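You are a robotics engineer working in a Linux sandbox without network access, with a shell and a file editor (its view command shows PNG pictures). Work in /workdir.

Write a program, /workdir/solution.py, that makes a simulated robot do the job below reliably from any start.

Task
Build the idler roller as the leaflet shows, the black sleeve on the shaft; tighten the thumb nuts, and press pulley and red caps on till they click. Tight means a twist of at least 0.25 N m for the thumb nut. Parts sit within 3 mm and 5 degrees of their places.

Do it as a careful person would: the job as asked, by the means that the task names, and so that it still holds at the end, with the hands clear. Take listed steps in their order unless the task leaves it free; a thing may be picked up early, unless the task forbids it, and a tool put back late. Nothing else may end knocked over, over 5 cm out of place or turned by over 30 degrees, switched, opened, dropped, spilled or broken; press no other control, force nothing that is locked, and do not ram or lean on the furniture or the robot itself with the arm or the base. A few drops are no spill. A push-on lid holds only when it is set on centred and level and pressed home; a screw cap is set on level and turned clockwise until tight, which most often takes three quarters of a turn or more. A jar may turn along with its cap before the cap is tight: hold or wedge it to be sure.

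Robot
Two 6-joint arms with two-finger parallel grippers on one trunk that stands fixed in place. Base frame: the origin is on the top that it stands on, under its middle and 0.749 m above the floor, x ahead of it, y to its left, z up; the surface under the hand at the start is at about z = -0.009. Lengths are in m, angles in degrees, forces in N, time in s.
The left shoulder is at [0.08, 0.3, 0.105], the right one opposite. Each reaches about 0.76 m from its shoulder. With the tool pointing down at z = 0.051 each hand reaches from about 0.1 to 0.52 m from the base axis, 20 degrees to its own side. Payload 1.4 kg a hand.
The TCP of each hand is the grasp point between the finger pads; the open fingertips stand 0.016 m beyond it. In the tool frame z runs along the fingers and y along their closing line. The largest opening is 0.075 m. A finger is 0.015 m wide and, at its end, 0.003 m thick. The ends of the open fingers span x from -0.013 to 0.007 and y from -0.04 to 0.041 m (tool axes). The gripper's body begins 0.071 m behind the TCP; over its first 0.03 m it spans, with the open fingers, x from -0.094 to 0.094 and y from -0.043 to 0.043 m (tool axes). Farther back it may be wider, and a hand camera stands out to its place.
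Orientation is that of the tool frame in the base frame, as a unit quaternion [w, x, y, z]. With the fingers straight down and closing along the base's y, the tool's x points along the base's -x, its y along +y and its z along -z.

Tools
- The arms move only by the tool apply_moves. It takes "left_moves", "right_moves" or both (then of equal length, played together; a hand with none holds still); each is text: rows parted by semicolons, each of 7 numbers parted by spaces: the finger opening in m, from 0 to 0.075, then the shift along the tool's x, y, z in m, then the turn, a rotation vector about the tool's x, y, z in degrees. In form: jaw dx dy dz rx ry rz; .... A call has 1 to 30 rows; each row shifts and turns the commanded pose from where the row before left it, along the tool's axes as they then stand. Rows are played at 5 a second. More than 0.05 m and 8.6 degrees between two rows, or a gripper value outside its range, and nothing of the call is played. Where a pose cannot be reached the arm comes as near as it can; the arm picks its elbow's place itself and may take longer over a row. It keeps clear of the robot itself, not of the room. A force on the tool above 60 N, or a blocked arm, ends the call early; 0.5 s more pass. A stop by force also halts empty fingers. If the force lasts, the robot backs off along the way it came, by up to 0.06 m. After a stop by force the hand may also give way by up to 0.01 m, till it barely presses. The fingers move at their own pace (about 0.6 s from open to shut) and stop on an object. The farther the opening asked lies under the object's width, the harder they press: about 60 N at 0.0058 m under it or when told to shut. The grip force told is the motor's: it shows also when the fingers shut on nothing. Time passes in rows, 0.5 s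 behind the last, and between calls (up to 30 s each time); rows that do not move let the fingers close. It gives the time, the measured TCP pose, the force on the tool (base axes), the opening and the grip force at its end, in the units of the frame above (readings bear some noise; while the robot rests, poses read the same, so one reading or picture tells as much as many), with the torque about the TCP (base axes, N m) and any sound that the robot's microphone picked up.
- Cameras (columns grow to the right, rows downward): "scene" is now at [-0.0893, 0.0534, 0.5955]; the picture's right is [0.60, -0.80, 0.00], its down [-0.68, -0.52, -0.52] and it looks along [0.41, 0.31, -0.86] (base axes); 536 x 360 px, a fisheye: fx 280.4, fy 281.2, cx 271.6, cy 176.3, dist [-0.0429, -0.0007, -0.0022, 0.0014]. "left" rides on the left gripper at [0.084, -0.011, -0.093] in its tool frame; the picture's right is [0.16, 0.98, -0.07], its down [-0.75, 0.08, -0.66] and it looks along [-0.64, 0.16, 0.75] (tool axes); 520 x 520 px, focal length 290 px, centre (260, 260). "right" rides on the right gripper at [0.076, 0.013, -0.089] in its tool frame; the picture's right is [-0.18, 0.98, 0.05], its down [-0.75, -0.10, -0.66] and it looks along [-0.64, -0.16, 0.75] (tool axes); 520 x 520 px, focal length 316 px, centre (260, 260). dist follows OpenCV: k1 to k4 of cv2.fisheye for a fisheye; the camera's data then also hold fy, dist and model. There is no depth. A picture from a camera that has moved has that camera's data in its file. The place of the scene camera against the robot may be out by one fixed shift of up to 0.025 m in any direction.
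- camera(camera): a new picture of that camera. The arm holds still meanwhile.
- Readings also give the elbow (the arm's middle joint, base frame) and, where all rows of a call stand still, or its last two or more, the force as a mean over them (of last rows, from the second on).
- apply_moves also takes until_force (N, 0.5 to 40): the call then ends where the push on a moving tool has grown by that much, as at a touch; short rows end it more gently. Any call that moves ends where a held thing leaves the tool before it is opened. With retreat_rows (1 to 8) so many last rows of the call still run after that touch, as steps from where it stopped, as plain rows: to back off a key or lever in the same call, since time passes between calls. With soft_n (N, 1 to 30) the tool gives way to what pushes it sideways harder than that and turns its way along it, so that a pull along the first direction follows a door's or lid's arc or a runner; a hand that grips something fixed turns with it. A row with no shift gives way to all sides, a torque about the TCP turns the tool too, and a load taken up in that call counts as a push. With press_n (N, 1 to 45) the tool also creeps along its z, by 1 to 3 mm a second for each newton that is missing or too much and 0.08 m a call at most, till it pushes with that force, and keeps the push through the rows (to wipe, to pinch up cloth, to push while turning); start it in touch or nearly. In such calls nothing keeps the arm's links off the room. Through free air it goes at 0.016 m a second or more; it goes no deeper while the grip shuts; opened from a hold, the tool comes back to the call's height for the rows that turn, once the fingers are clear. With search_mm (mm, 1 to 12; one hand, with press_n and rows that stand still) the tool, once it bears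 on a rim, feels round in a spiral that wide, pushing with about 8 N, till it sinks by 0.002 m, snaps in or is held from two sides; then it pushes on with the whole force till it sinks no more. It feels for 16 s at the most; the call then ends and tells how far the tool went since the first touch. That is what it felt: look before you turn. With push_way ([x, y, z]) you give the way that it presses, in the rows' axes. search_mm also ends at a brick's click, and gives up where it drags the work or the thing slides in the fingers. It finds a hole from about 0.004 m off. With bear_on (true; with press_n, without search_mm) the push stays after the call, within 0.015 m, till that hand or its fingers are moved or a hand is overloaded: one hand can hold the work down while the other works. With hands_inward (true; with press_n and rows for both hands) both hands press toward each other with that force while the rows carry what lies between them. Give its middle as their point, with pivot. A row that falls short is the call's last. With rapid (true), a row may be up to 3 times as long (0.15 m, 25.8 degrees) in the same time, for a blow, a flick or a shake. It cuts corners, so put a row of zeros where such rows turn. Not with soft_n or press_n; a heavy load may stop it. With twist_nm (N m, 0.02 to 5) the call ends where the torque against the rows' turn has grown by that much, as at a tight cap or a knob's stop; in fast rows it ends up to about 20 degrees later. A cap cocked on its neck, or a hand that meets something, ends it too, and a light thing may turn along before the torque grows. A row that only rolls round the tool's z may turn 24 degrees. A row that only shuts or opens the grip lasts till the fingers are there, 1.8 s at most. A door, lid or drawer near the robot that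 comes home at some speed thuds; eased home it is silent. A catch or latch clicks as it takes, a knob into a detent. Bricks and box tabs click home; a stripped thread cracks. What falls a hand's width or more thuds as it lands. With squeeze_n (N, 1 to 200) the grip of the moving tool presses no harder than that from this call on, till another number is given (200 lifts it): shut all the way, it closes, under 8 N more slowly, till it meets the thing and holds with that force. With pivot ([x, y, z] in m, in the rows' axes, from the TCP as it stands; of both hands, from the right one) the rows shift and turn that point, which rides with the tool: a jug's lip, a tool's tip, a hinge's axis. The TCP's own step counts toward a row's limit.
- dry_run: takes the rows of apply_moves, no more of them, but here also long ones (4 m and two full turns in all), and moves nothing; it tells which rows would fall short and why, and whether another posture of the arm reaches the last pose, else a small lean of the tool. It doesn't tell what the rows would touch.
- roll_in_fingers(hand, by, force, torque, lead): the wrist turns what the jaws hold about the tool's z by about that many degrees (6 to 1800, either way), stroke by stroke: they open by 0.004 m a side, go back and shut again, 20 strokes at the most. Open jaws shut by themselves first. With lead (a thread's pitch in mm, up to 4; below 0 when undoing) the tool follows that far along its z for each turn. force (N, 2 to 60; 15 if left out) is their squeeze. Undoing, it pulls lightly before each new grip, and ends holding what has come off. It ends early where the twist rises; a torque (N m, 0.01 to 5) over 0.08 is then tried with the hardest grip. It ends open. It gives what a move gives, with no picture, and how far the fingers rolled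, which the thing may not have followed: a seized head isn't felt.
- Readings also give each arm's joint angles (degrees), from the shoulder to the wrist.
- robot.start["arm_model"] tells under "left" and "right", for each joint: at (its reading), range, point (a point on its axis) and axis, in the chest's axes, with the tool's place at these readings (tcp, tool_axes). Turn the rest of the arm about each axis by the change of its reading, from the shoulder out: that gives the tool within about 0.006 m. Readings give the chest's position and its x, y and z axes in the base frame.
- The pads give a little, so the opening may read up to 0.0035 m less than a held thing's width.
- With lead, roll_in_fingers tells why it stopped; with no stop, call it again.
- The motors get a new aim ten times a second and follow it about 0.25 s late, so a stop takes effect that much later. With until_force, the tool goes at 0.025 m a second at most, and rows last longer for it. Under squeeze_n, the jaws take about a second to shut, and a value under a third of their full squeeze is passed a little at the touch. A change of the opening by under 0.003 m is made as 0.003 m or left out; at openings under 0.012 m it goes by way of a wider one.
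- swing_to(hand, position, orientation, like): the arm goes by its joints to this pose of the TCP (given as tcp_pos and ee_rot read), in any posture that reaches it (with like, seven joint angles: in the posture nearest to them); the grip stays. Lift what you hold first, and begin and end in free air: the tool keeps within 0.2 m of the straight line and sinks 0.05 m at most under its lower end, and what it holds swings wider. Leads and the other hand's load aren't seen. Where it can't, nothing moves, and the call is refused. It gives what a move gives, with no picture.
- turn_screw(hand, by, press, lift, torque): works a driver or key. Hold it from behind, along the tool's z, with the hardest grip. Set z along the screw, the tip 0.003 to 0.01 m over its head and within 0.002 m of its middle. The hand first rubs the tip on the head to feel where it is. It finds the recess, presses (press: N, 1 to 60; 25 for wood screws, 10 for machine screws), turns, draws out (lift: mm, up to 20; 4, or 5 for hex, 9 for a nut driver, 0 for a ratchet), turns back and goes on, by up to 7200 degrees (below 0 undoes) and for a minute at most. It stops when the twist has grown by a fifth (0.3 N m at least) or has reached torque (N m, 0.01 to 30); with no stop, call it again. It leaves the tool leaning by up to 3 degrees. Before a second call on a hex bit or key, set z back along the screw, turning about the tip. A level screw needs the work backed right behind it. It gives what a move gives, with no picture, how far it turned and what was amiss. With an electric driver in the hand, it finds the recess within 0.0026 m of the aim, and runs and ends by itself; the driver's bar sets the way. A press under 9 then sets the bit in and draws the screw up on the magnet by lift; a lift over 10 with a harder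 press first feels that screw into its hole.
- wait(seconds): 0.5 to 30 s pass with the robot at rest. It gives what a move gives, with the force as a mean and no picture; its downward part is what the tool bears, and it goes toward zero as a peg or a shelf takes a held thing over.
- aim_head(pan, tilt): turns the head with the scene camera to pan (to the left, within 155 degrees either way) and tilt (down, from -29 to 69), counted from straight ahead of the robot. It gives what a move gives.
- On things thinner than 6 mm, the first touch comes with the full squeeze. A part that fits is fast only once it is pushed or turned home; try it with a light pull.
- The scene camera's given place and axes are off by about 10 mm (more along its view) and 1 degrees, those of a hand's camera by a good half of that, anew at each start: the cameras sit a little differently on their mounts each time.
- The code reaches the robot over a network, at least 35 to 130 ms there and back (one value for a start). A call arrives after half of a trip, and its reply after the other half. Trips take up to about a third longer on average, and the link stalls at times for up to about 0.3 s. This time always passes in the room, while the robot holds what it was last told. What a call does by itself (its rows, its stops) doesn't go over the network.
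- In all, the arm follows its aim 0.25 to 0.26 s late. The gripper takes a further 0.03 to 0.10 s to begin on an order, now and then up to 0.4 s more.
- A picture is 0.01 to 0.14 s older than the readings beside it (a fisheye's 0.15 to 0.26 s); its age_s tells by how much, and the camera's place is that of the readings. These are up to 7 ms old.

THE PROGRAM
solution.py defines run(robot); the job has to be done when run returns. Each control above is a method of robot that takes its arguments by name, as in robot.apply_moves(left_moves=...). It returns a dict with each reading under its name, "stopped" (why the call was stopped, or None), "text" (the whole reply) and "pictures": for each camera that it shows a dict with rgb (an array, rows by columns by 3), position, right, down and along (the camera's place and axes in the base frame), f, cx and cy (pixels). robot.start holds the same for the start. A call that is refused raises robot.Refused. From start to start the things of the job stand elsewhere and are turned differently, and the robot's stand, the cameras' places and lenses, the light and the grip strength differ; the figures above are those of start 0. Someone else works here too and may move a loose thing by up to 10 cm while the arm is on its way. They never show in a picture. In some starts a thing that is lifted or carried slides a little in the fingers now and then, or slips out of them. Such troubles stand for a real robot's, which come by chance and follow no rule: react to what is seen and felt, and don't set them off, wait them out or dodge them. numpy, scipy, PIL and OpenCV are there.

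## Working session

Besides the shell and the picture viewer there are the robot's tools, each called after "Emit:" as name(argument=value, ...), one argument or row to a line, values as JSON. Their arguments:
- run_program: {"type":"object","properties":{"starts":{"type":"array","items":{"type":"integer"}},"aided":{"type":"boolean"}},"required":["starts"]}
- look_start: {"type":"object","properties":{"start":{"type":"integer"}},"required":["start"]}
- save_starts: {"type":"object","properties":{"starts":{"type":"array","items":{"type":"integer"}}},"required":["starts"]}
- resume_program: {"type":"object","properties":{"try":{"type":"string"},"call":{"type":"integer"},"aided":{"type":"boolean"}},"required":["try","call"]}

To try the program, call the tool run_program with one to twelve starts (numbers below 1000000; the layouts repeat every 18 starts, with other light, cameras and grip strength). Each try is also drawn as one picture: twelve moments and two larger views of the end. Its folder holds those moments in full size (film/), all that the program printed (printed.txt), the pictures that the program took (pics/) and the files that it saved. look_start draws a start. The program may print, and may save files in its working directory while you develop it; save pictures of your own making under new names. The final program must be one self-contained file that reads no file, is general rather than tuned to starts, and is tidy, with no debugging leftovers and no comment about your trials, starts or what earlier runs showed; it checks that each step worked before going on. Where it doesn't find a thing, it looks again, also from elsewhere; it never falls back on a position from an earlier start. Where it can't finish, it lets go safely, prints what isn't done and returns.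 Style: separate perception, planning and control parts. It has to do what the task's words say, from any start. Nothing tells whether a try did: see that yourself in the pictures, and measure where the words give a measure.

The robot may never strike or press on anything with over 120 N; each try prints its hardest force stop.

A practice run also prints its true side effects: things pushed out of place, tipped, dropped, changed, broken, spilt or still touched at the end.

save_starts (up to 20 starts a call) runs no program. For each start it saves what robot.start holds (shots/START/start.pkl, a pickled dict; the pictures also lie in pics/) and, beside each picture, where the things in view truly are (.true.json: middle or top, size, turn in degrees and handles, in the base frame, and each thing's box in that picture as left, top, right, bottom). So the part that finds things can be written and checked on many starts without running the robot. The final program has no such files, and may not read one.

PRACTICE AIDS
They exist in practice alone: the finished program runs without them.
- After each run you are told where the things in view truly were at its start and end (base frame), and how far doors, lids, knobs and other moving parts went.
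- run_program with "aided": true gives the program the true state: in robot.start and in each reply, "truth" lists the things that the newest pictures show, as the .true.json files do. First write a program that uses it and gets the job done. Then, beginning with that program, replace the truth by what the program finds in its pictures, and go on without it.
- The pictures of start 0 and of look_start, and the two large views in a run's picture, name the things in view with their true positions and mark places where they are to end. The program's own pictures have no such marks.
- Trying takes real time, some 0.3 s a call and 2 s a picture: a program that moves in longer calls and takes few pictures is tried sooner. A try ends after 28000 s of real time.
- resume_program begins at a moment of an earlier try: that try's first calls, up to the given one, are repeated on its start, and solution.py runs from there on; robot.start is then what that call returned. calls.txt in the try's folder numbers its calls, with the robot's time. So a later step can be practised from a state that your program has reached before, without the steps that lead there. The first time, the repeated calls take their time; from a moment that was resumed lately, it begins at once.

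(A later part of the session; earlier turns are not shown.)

```bash
cd /workdir && sed -n 2608,2662p solution.py && sed -n 2828,2876p solution.py && sed -n 2920,3056p solution.py && python - <<'E'
from PIL import Image,ImageDraw
F=[('151','1805_right'),('151','1797_right'),('151','1776_right'),('152','1610_right'),('152','1643_right'),('152','1646_right')]
M=Image.new('RGB',(1560,1040))
for i,(s,n) in enumerate(F):
    im=Image.open(f'runs/071_start{s}/pics/{n}.png').convert('RGB');ImageDraw.Draw(im).text((3,3),s+' '+n,fill='yellow');M.paste(im,(i%3*520,i//3*520))
M.save('v/b.png')
E
```

```text
ENDS = {"right": 1, "left": -1}
HOLLOW_UP, HOLLOW_DOWN = np.array([-Y, -Z, X]).T, np.array([Y, Z, X]).T
SHAFT_BACK, SHAFT_FORWARD, MOUTH_X = -20.0, 5.5, 77.0   # along the bed
HEAD_FORWARD, SHELLS_END = SHAFT_FORWARD - SHAFT_HALF, PEDESTAL_X + SHELL_HALF
SHAFT_LIFT = 10.0                                       # degrees, for the sleeve to pass over the shell
NUT_TRAVEL, PITCH, NUT_OPENING = 8.5, 0.95, 38.0
TIGHT, FIRM = 0.33, 0.44                                # N m as felt, the wrist's friction included
BEARING_DOWN = 22                                       # N, lest the bed turn along with a seated nut
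RED_CAP_Z = 54.3
LIKE_THEIR_SEATS = (SHELL, SHAFT, CAP)                  # whose empty seats show many of their edges
ATTEMPTS = 10


class Job(Hands):
    """Builds the roller step by step. A step that fails is begun again from how things are then."""

    def __init__(self, robot):
        super().__init__(robot)
        self.retrying, self.vain_presses = False, 0

    def steps(self):
        yield "finding the bed and the parts", self.prepare
        for name, end in ENDS.items():
            yield f"the {name} lower shell", functools.partial(self.lay_lower_shell, end)
        yield "the shaft", self.lay_shaft
        yield "the sleeve", self.slide_on_sleeve
        yield "the pulley", self.fit_pulley
        for name, end in ENDS.items():
            yield f"the {name} upper shell", functools.partial(self.lay_upper_shell, end)
        for name, end in ENDS.items():
            yield f"the {name} bearing cap", functools.partial(self.set_on_cap, end)
        for (name, end), (row, across) in itertools.product(ENDS.items(), (("far", 1), ("near", -1))):
            yield f"the {row} {name} thumb nut", functools.partial(self.screw_on_nut, end, across)
        for name, end in ENDS.items():
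            yield f"the {name} red cap", functools.partial(self.fit_red_cap, end)

    def persist(self, name, step):
        """Whether a step gets done in a few attempts."""
        for attempt in range(ATTEMPTS):
            self.retrying = attempt > 0
            try:
                if self.retrying:
                    self.free_hands()
                if self.retrying and step != self.prepare:
                    self.check_bed()
                step()
                self.planner.conclude(worked=True)
                return True
            except (Trouble, ValueError, LookupError) as trouble:
                print(f"Trouble with {name}: {trouble}.")
                self.planner.conclude(worked=False)
        return False

    def stand_clear(self):
        self.free_hands()
        self.belief.mount(self.belief.all(SHAFT)[0], self.on_axis(SHAFT_BACK))
        left.glide(shifted(left.tool, Z * 10 - self.bed.pose[:3, 0] * 15))
        self.leave(right, sleeve, seat)

    def fit_pulley(self):
        """Sets the pulley on and presses it home. If that is twice in vain, it is the wrong way round."""
        seat = self.on_axis(MOUTH_X + PULLEY_HALF)
        backward = any(thing.pose[:3, 2] @ self.bed.pose[:3, 0] < 0 for thing in self.belief.all(PULLEY))
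        pulley = (not backward and self.found_at(PULLEY, seat)) or self.set_on_pulley(seat)
        self.vain_presses += self.press_pulley(pulley) > 0.85 * HARDEST_PUSH
        if self.vain_presses == 2 and not self.link.clicked:
            self.vain_presses = 0
            self.belief.tie(pulley, PULLEY.reversed(pulley.place), spread(1, 2))
        self.expect_click(pulley)
        self.belief.mount(pulley, self.on_axis(SHAFT_HALF))

    def set_on_pulley(self, seat):
        left, right = self.arms["left"], self.arms["right"]
        self.link.clicked = False
        pulley, carried, (seat,), tips = self.thread(PULLEY, PULLEY_HALF, [seat], self.camera_outward)
        way, short = self.bed.pose[:3, 0], self.place_of(right, carried)[0, 3] - seat[0, 3]
        self.link.ramp({right: Push(right, carried, -way).aim(6, shift=-way * short),
                        left: Push(left, tips, way).aim(6)}, rows=8)
        self.link.relax(left, right)
        self.leave(right, pulley, seat)
        return pulley

    def press_pulley(self, pulley):
        """Presses pulley and shaft together between the fingertips of the two hands; returns the force."""
        left, right, shaft, way = self.arms["left"], self.arms["right"], self.belief.all(SHAFT)[0], self.bed.pose[:3, 0]
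        self.belief.mount(pulley, self.on_axis(self.along(pulley.place)))
        left_tips = self.behind_head(shaft, HARDEST_PUSH)
        self.advance_shaft(shaft, left_tips)
        right_tips = self.touch(right, pulley, (0, 2, PULLEY_HALF * self.belief.scale), -way, HARDEST_PUSH,
                                opening=20, doubt=(0.1, 0.1, 4))
        pushes = Push(right, right_tips, -way), Push(left, left_tips, way)
        force = 0 if self.link.clicked else self.link.press(25, *pushes)
        right.glide(shifted(right.tool, way * 15 + Z * 10))
        left.glide(shifted(left.tool, -way * 15 + Z * 10))
        for arm in (left, right):
            self.lift(arm, 40)
        return force

    def expect_click(self, thing):
        if not self.link.clicked:
            raise Trouble(f"the {thing.kind.name} did not click")
        self.link.clicked = False

    def lay_upper_shell(self, end):
        return max(options, key=lambda option: option[0])[1:]

    def screw_on_nut(self, end, across):
        """Sets a nut on its stud and turns it down till it is tight."""
        seat = self.place(end * PEDESTAL_X, across * STUD_Y, AXIS_Z + EAR)
        start = shifted(seat, Z * NUT_TRAVEL * self.belief.scale)
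        nut, carried = self.found_at(NUT, (seat + start) / 2), None
        arm, grasp, turns = self.best_stroke(seat, nut)
        if len(turns) < 4:
            raise Trouble("no hand can turn a nut there")
        if not nut:
            nut, carried = self.set_on_nut(start, arm, self.bed.pose @ seat @ turns @ grasp)
        if carried is None:
            self.travel(arm, self.bed.pose @ shifted(start, Z * 25) @ turns[len(turns) // 2] @ grasp, NUT_OPENING)
            self.measure(arm, nut, (0.2, 0.2, 3), 0.3)
            arm.glide(self.bed.pose @ start @ turns[len(turns) // 2] @ grasp)
        tight = self.turn_down(arm, nut, seat, grasp, turns, carried)
        arm.set_jaws(NUT_OPENING)
        self.lift(arm, 30)
        if not tight:
            raise Trouble("the nut does not get tight")
        for yaw in (40, -40, 0):
            if gap(nut.place, seat)[0] < 2:
                return self.belief.mount(nut, seat)
            picture, arm = self.picture_of(nut.middle, 190, yaw, pitch=30)
            if picture and not self.measure(arm, nut, (0.2, 0.2, 3), 0.3, picture):
                self.check_bed()
        raise Trouble("the nut does not run down to the cap")

    def set_on_nut(self, start, arm, stroke):
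        """Sets a nut on its stud with an upright hand, in which the camera sees best how it sits.

        Returns the nut, and its pose in the tool if the arm still holds it, ready for a stroke through these poses.
        """
        def as_for_turning(tools):
            unlike = np.linalg.norm((tools[:, None] - stroke)[..., :3, :3], axis=(2, 3))
            return np.where(unlike.min(1) < 0.22, 0, np.inf)

        def upright(tools):
            return 100 * (1 + tools[:, 2, 2])

        slanted = angle(stroke[0, :3, 2], -Z) > 15
        sides, wish = (tuple(SIDES), upright) if slanted else ((arm.side,), as_for_turning)
        arm, nut, (*_, start) = self.fetch(NUT, way_in(start, Z * 25), sides, wish)
        self.hover(arm, nut, shifted(start, Z * 4), 4, (0.5, 0.5, 2, 1.5, 1.5, 30))
        if not self.lower(arm, arm.held[nut].pose, start, 1.5, spiral(Z), aside=3.5):
            raise Trouble("the nut does not go onto its stud")
        if slanted:
            self.leave(arm, nut, start)
            return nut, None
        self.belief.mount(nut, start)
        return nut, arm.held.pop(nut).pose

    def turn_down(self, arm, nut, seat, grasp, turns, carried):
        """Whether a nut on its stud gets tight, stroke by stroke: two grips in a row have to feel it so."""
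        def height():
            return nut.place[2, 3] - seat[2, 3]

        def spun(some_turns, rise, hold):
            frame = self.bed.pose @ shifted(seat, Z * (height() + rise))
            return [self.belief.joints(arm.side, frame @ each @ hold) for each in some_turns]

        def reached():
            return int(np.argmin([gap(arm.tool, self.bed.pose @ seat @ each @ grasp)[1] for each in turns]))

        stiff, lead = 0, PITCH * TURN_STEP / 360
        for travel in np.arange(0, NUT_TRAVEL + 4, lead * (len(turns) - 1)):
            if carried is not None:
                twist = self.twist(arm, spun(turns[reached():], -2, inv(carried)), self.retrying or travel > 2.5, stiff)
                stiff = 0 if twist < TIGHT / 2 else stiff + (twist > TIGHT)
                self.link.relax(arm)
                arm.set_jaws(NUT_OPENING)
            if stiff >= 2:
                return True
            if stiff:
                arm.renew_aim()
            self.belief.mount(nut, shifted(seat, Z * max(0, height() - lead * reached())) @ turns[0])
            way_back = spun(turns[reached()::-1], 9, grasp)
            arm.follow(way_back)
            if gap(arm.tool, self.belief.tool(arm.side, way_back[-1]))[0] > 10:
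                raise Trouble(f"something is in the {arm.side} hand's way")
            if not (self.measure(arm, nut, (0.2, 0.2, 1), 0.3)
                    or self.measure(arm, nut, (0.4, 0.4, 3), 1, leniency=EXPECTED)):
                raise Trouble("the nut is not seen on its stud")
            arm.settle(nut.pose @ grasp, (1.2, 1.5, 1.5, 2, 2, 10))
            carried = self.grip(arm, nut, grasp, NUT.widths[0])
        return False

    def twist(self, arm, path, may_seat, stiff):
        """Turns the hand along a path, or till the nut is firm or the pads slip on it; returns the greatest twist felt.

        Where the nut may seat, the hand turns a little at a time, and bears down so that the bed stays put.
        """
        aims, twists, done = np.array(arm.aims_along(path)), np.zeros(1), 0
        while done < len(path) and twists[-1] < FIRM and sum(twists > TIGHT) < 3 and sum(twists > TIGHT / 2) < 7:
            seated = stiff or twists[-1] > TIGHT / 2
            rows, push = (1, BEARING_DOWN) if seated else (3, LIGHT_PUSH) if may_seat else (15, 0)
            arm.play(aims[done:done + rows] + arm.lead_for(-Z * push), path[done:done + rows], rest=int(rows == 1))
            twists, done = np.r_[twists, arm.moment[2]], done + rows
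        return twists.max()

    def fit_red_cap(self, end):
        seat = self.place(end * PEDESTAL_X, 0, RED_CAP_Z)
        red_cap = self.found_at(RED_CAP, shifted(seat, Z)) or self.set_on_red_cap(seat)
        if not self.link.clicked:
            self.press_red_cap(red_cap)
        self.expect_click(red_cap)

    def set_on_red_cap(self, seat):
        cap = self.sitting(CAP, seat)
        arm, red_cap, (*_, seat) = self.fetch(RED_CAP, way_in(seat, Z * 30))
        self.link.clicked = False
        self.measure(arm, cap, (0.5, 0.5, 0.1), (0.1, 0.1, 1))
        seat = shifted(seat, (cap.place[:3, 3] - seat[:3, 3]) * [1, 1, 0])
        self.hover(arm, red_cap, shifted(seat, Z * 5.5), 4, (0.5, 0.5, 2, 2, 2, 30))
        if not self.lower(arm, arm.held[red_cap].pose, seat, 2.5, spiral(Z)):
            raise Trouble("the red cap does not go onto its nipple")
        if not self.link.clicked:
            self.link.press(15, Push(arm, arm.held[red_cap].pose, -Z))
        self.leave(arm, red_cap, shifted(seat, Z))
        return red_cap

    def press_red_cap(self, red_cap):
        arm = self.nearest_arms(red_cap.middle)[0]
        self.park(self.arms[OPPOSITE[arm.side]])
        tips = self.touch(arm, red_cap, Z * RED_HEIGHT * self.belief.scale, -Z, HARDEST_PUSH, opening=6, doubt=0.5)
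        self.link.press(20, Push(arm, tips, -Z))
        self.lift(arm, 30)


def run(robot):
    job = Job(robot)
    to_do = list(job.steps())
    while to_do and job.persist(*to_do[0]):
        to_do.pop(0)
    job.persist("standing clear", job.stand_clear)
    print("Not done: " + ", ".join(name for name, _ in to_do) + "." if to_do else "The idler roller is built.")
```

View /workdir/v/b.png

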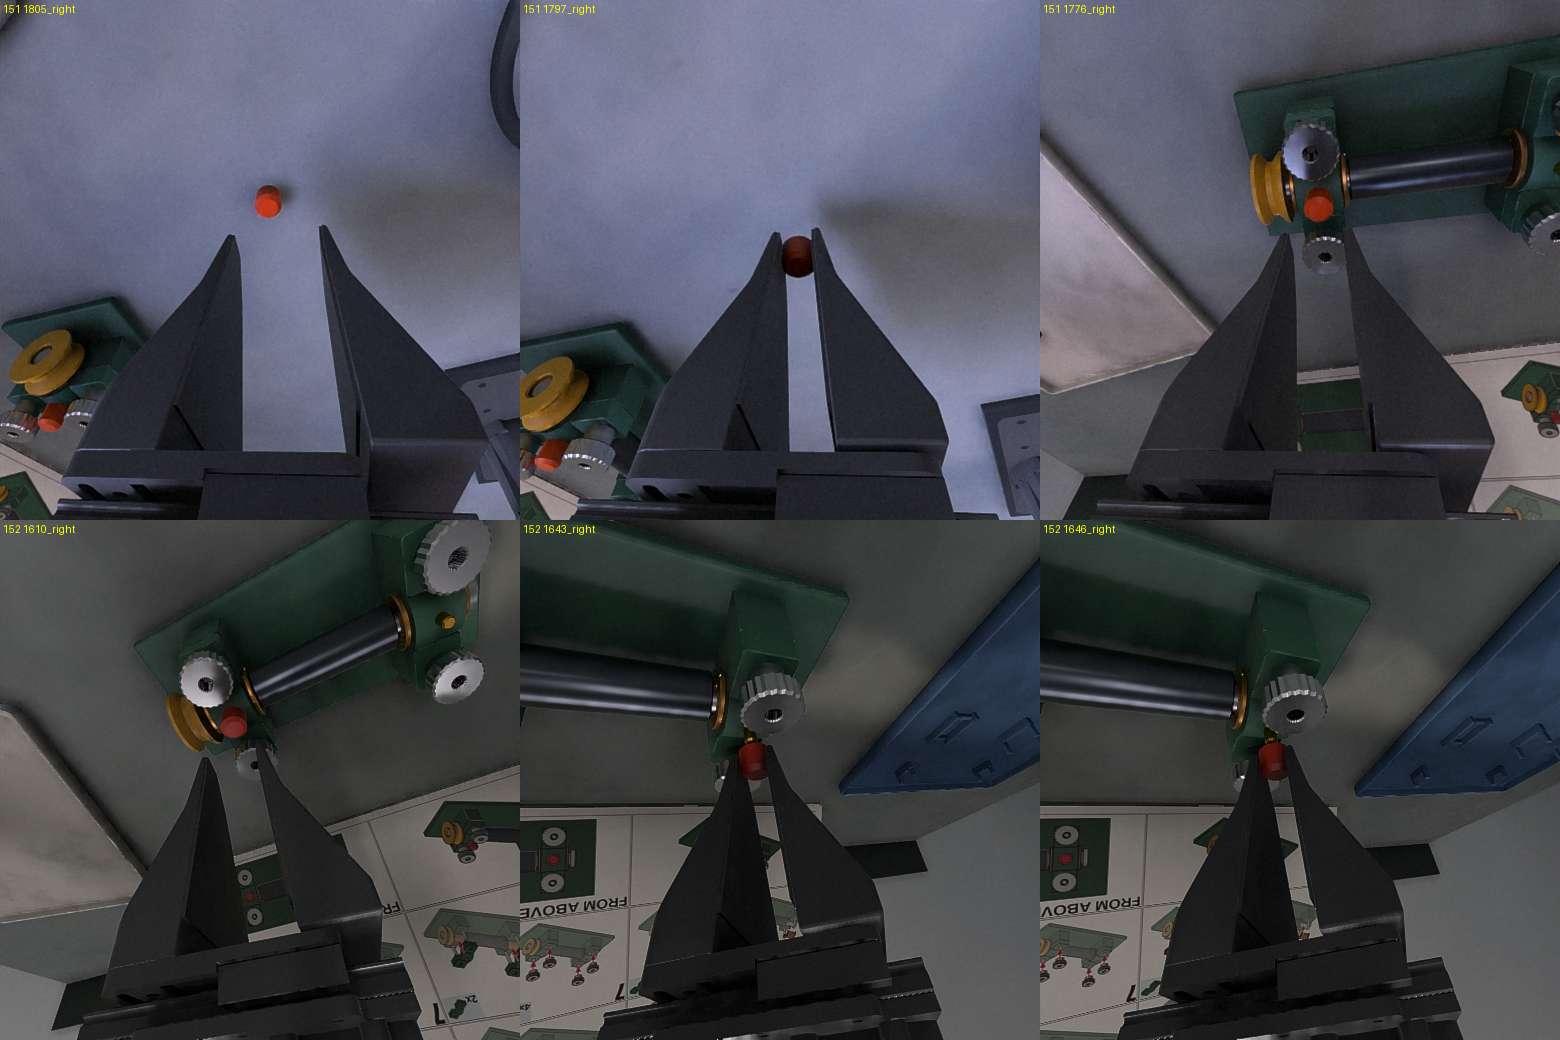

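```bash
cd /workdir && for s in 150 151 152 153 154 157 160 161 162 163 165 174; do echo -n "$s: runs $(ls -d runs/*_start$s | wc -l), "; cmp -s solution.py runs/071_start$s/solution.py && echo -n "same file, "; tail -1 runs/071_start$s/printed.txt; done; grep -n -E "^(import|from) " solution.py; cat runs/071_start*/printed.txt | grep Trouble
```

```text
150: runs 1, same file, The idler roller is built.
151: runs 1, same file, The idler roller is built.
152: runs 1, same file, The idler roller is built.
153: runs 1, same file, The idler roller is built.
154: runs 1, same file, The idler roller is built.
157: runs 1, same file, The idler roller is built.
160: runs 1, same file, The idler roller is built.
161: runs 1, same file, The idler roller is built.
162: runs 1, same file, The idler roller is built.
163: runs 1, same file, The idler roller is built.
165: runs 1, same file, The idler roller is built.
174: runs 1, same file, The idler roller is built.
6:import contextlib
7:import functools
8:import itertools
9:import re
10:from collections.abc import Callable
11:from dataclasses import dataclass
13:import cv2
14:import numpy as np
15:from numpy.lib.stride_tricks import sliding_window_view
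16:from scipy.linalg import block_diag
17:from scipy.spatial.distance import cdist
18:from scipy.spatial.transform import Rotation
Trouble with the near right thumb nut: the nut does not go onto its stud.
Trouble with the left bearing cap: stopped in row 5 (right hand): the held thing left the tool; the commanded pose is now the measured one.
Trouble with the near left thumb nut: stopped in row 11 (right hand): the held thing left the tool; the commanded pose is now the measured one.
Trouble with the near right thumb nut: the thumb nut is not where it was.
Trouble with the shaft: the shaft does not go down into the shells.
Trouble with the left lower shell: the shell is not where it was.
Trouble with the shaft: the shaft does not go down into the shells.
Trouble with the pulley: the pulley did not click.
Trouble with the left bearing cap: the bearing cap is not where it was.
Trouble with the left upper shell: the shell does not go down on the shaft.
Trouble with the pulley: a pose was out of reach.
```

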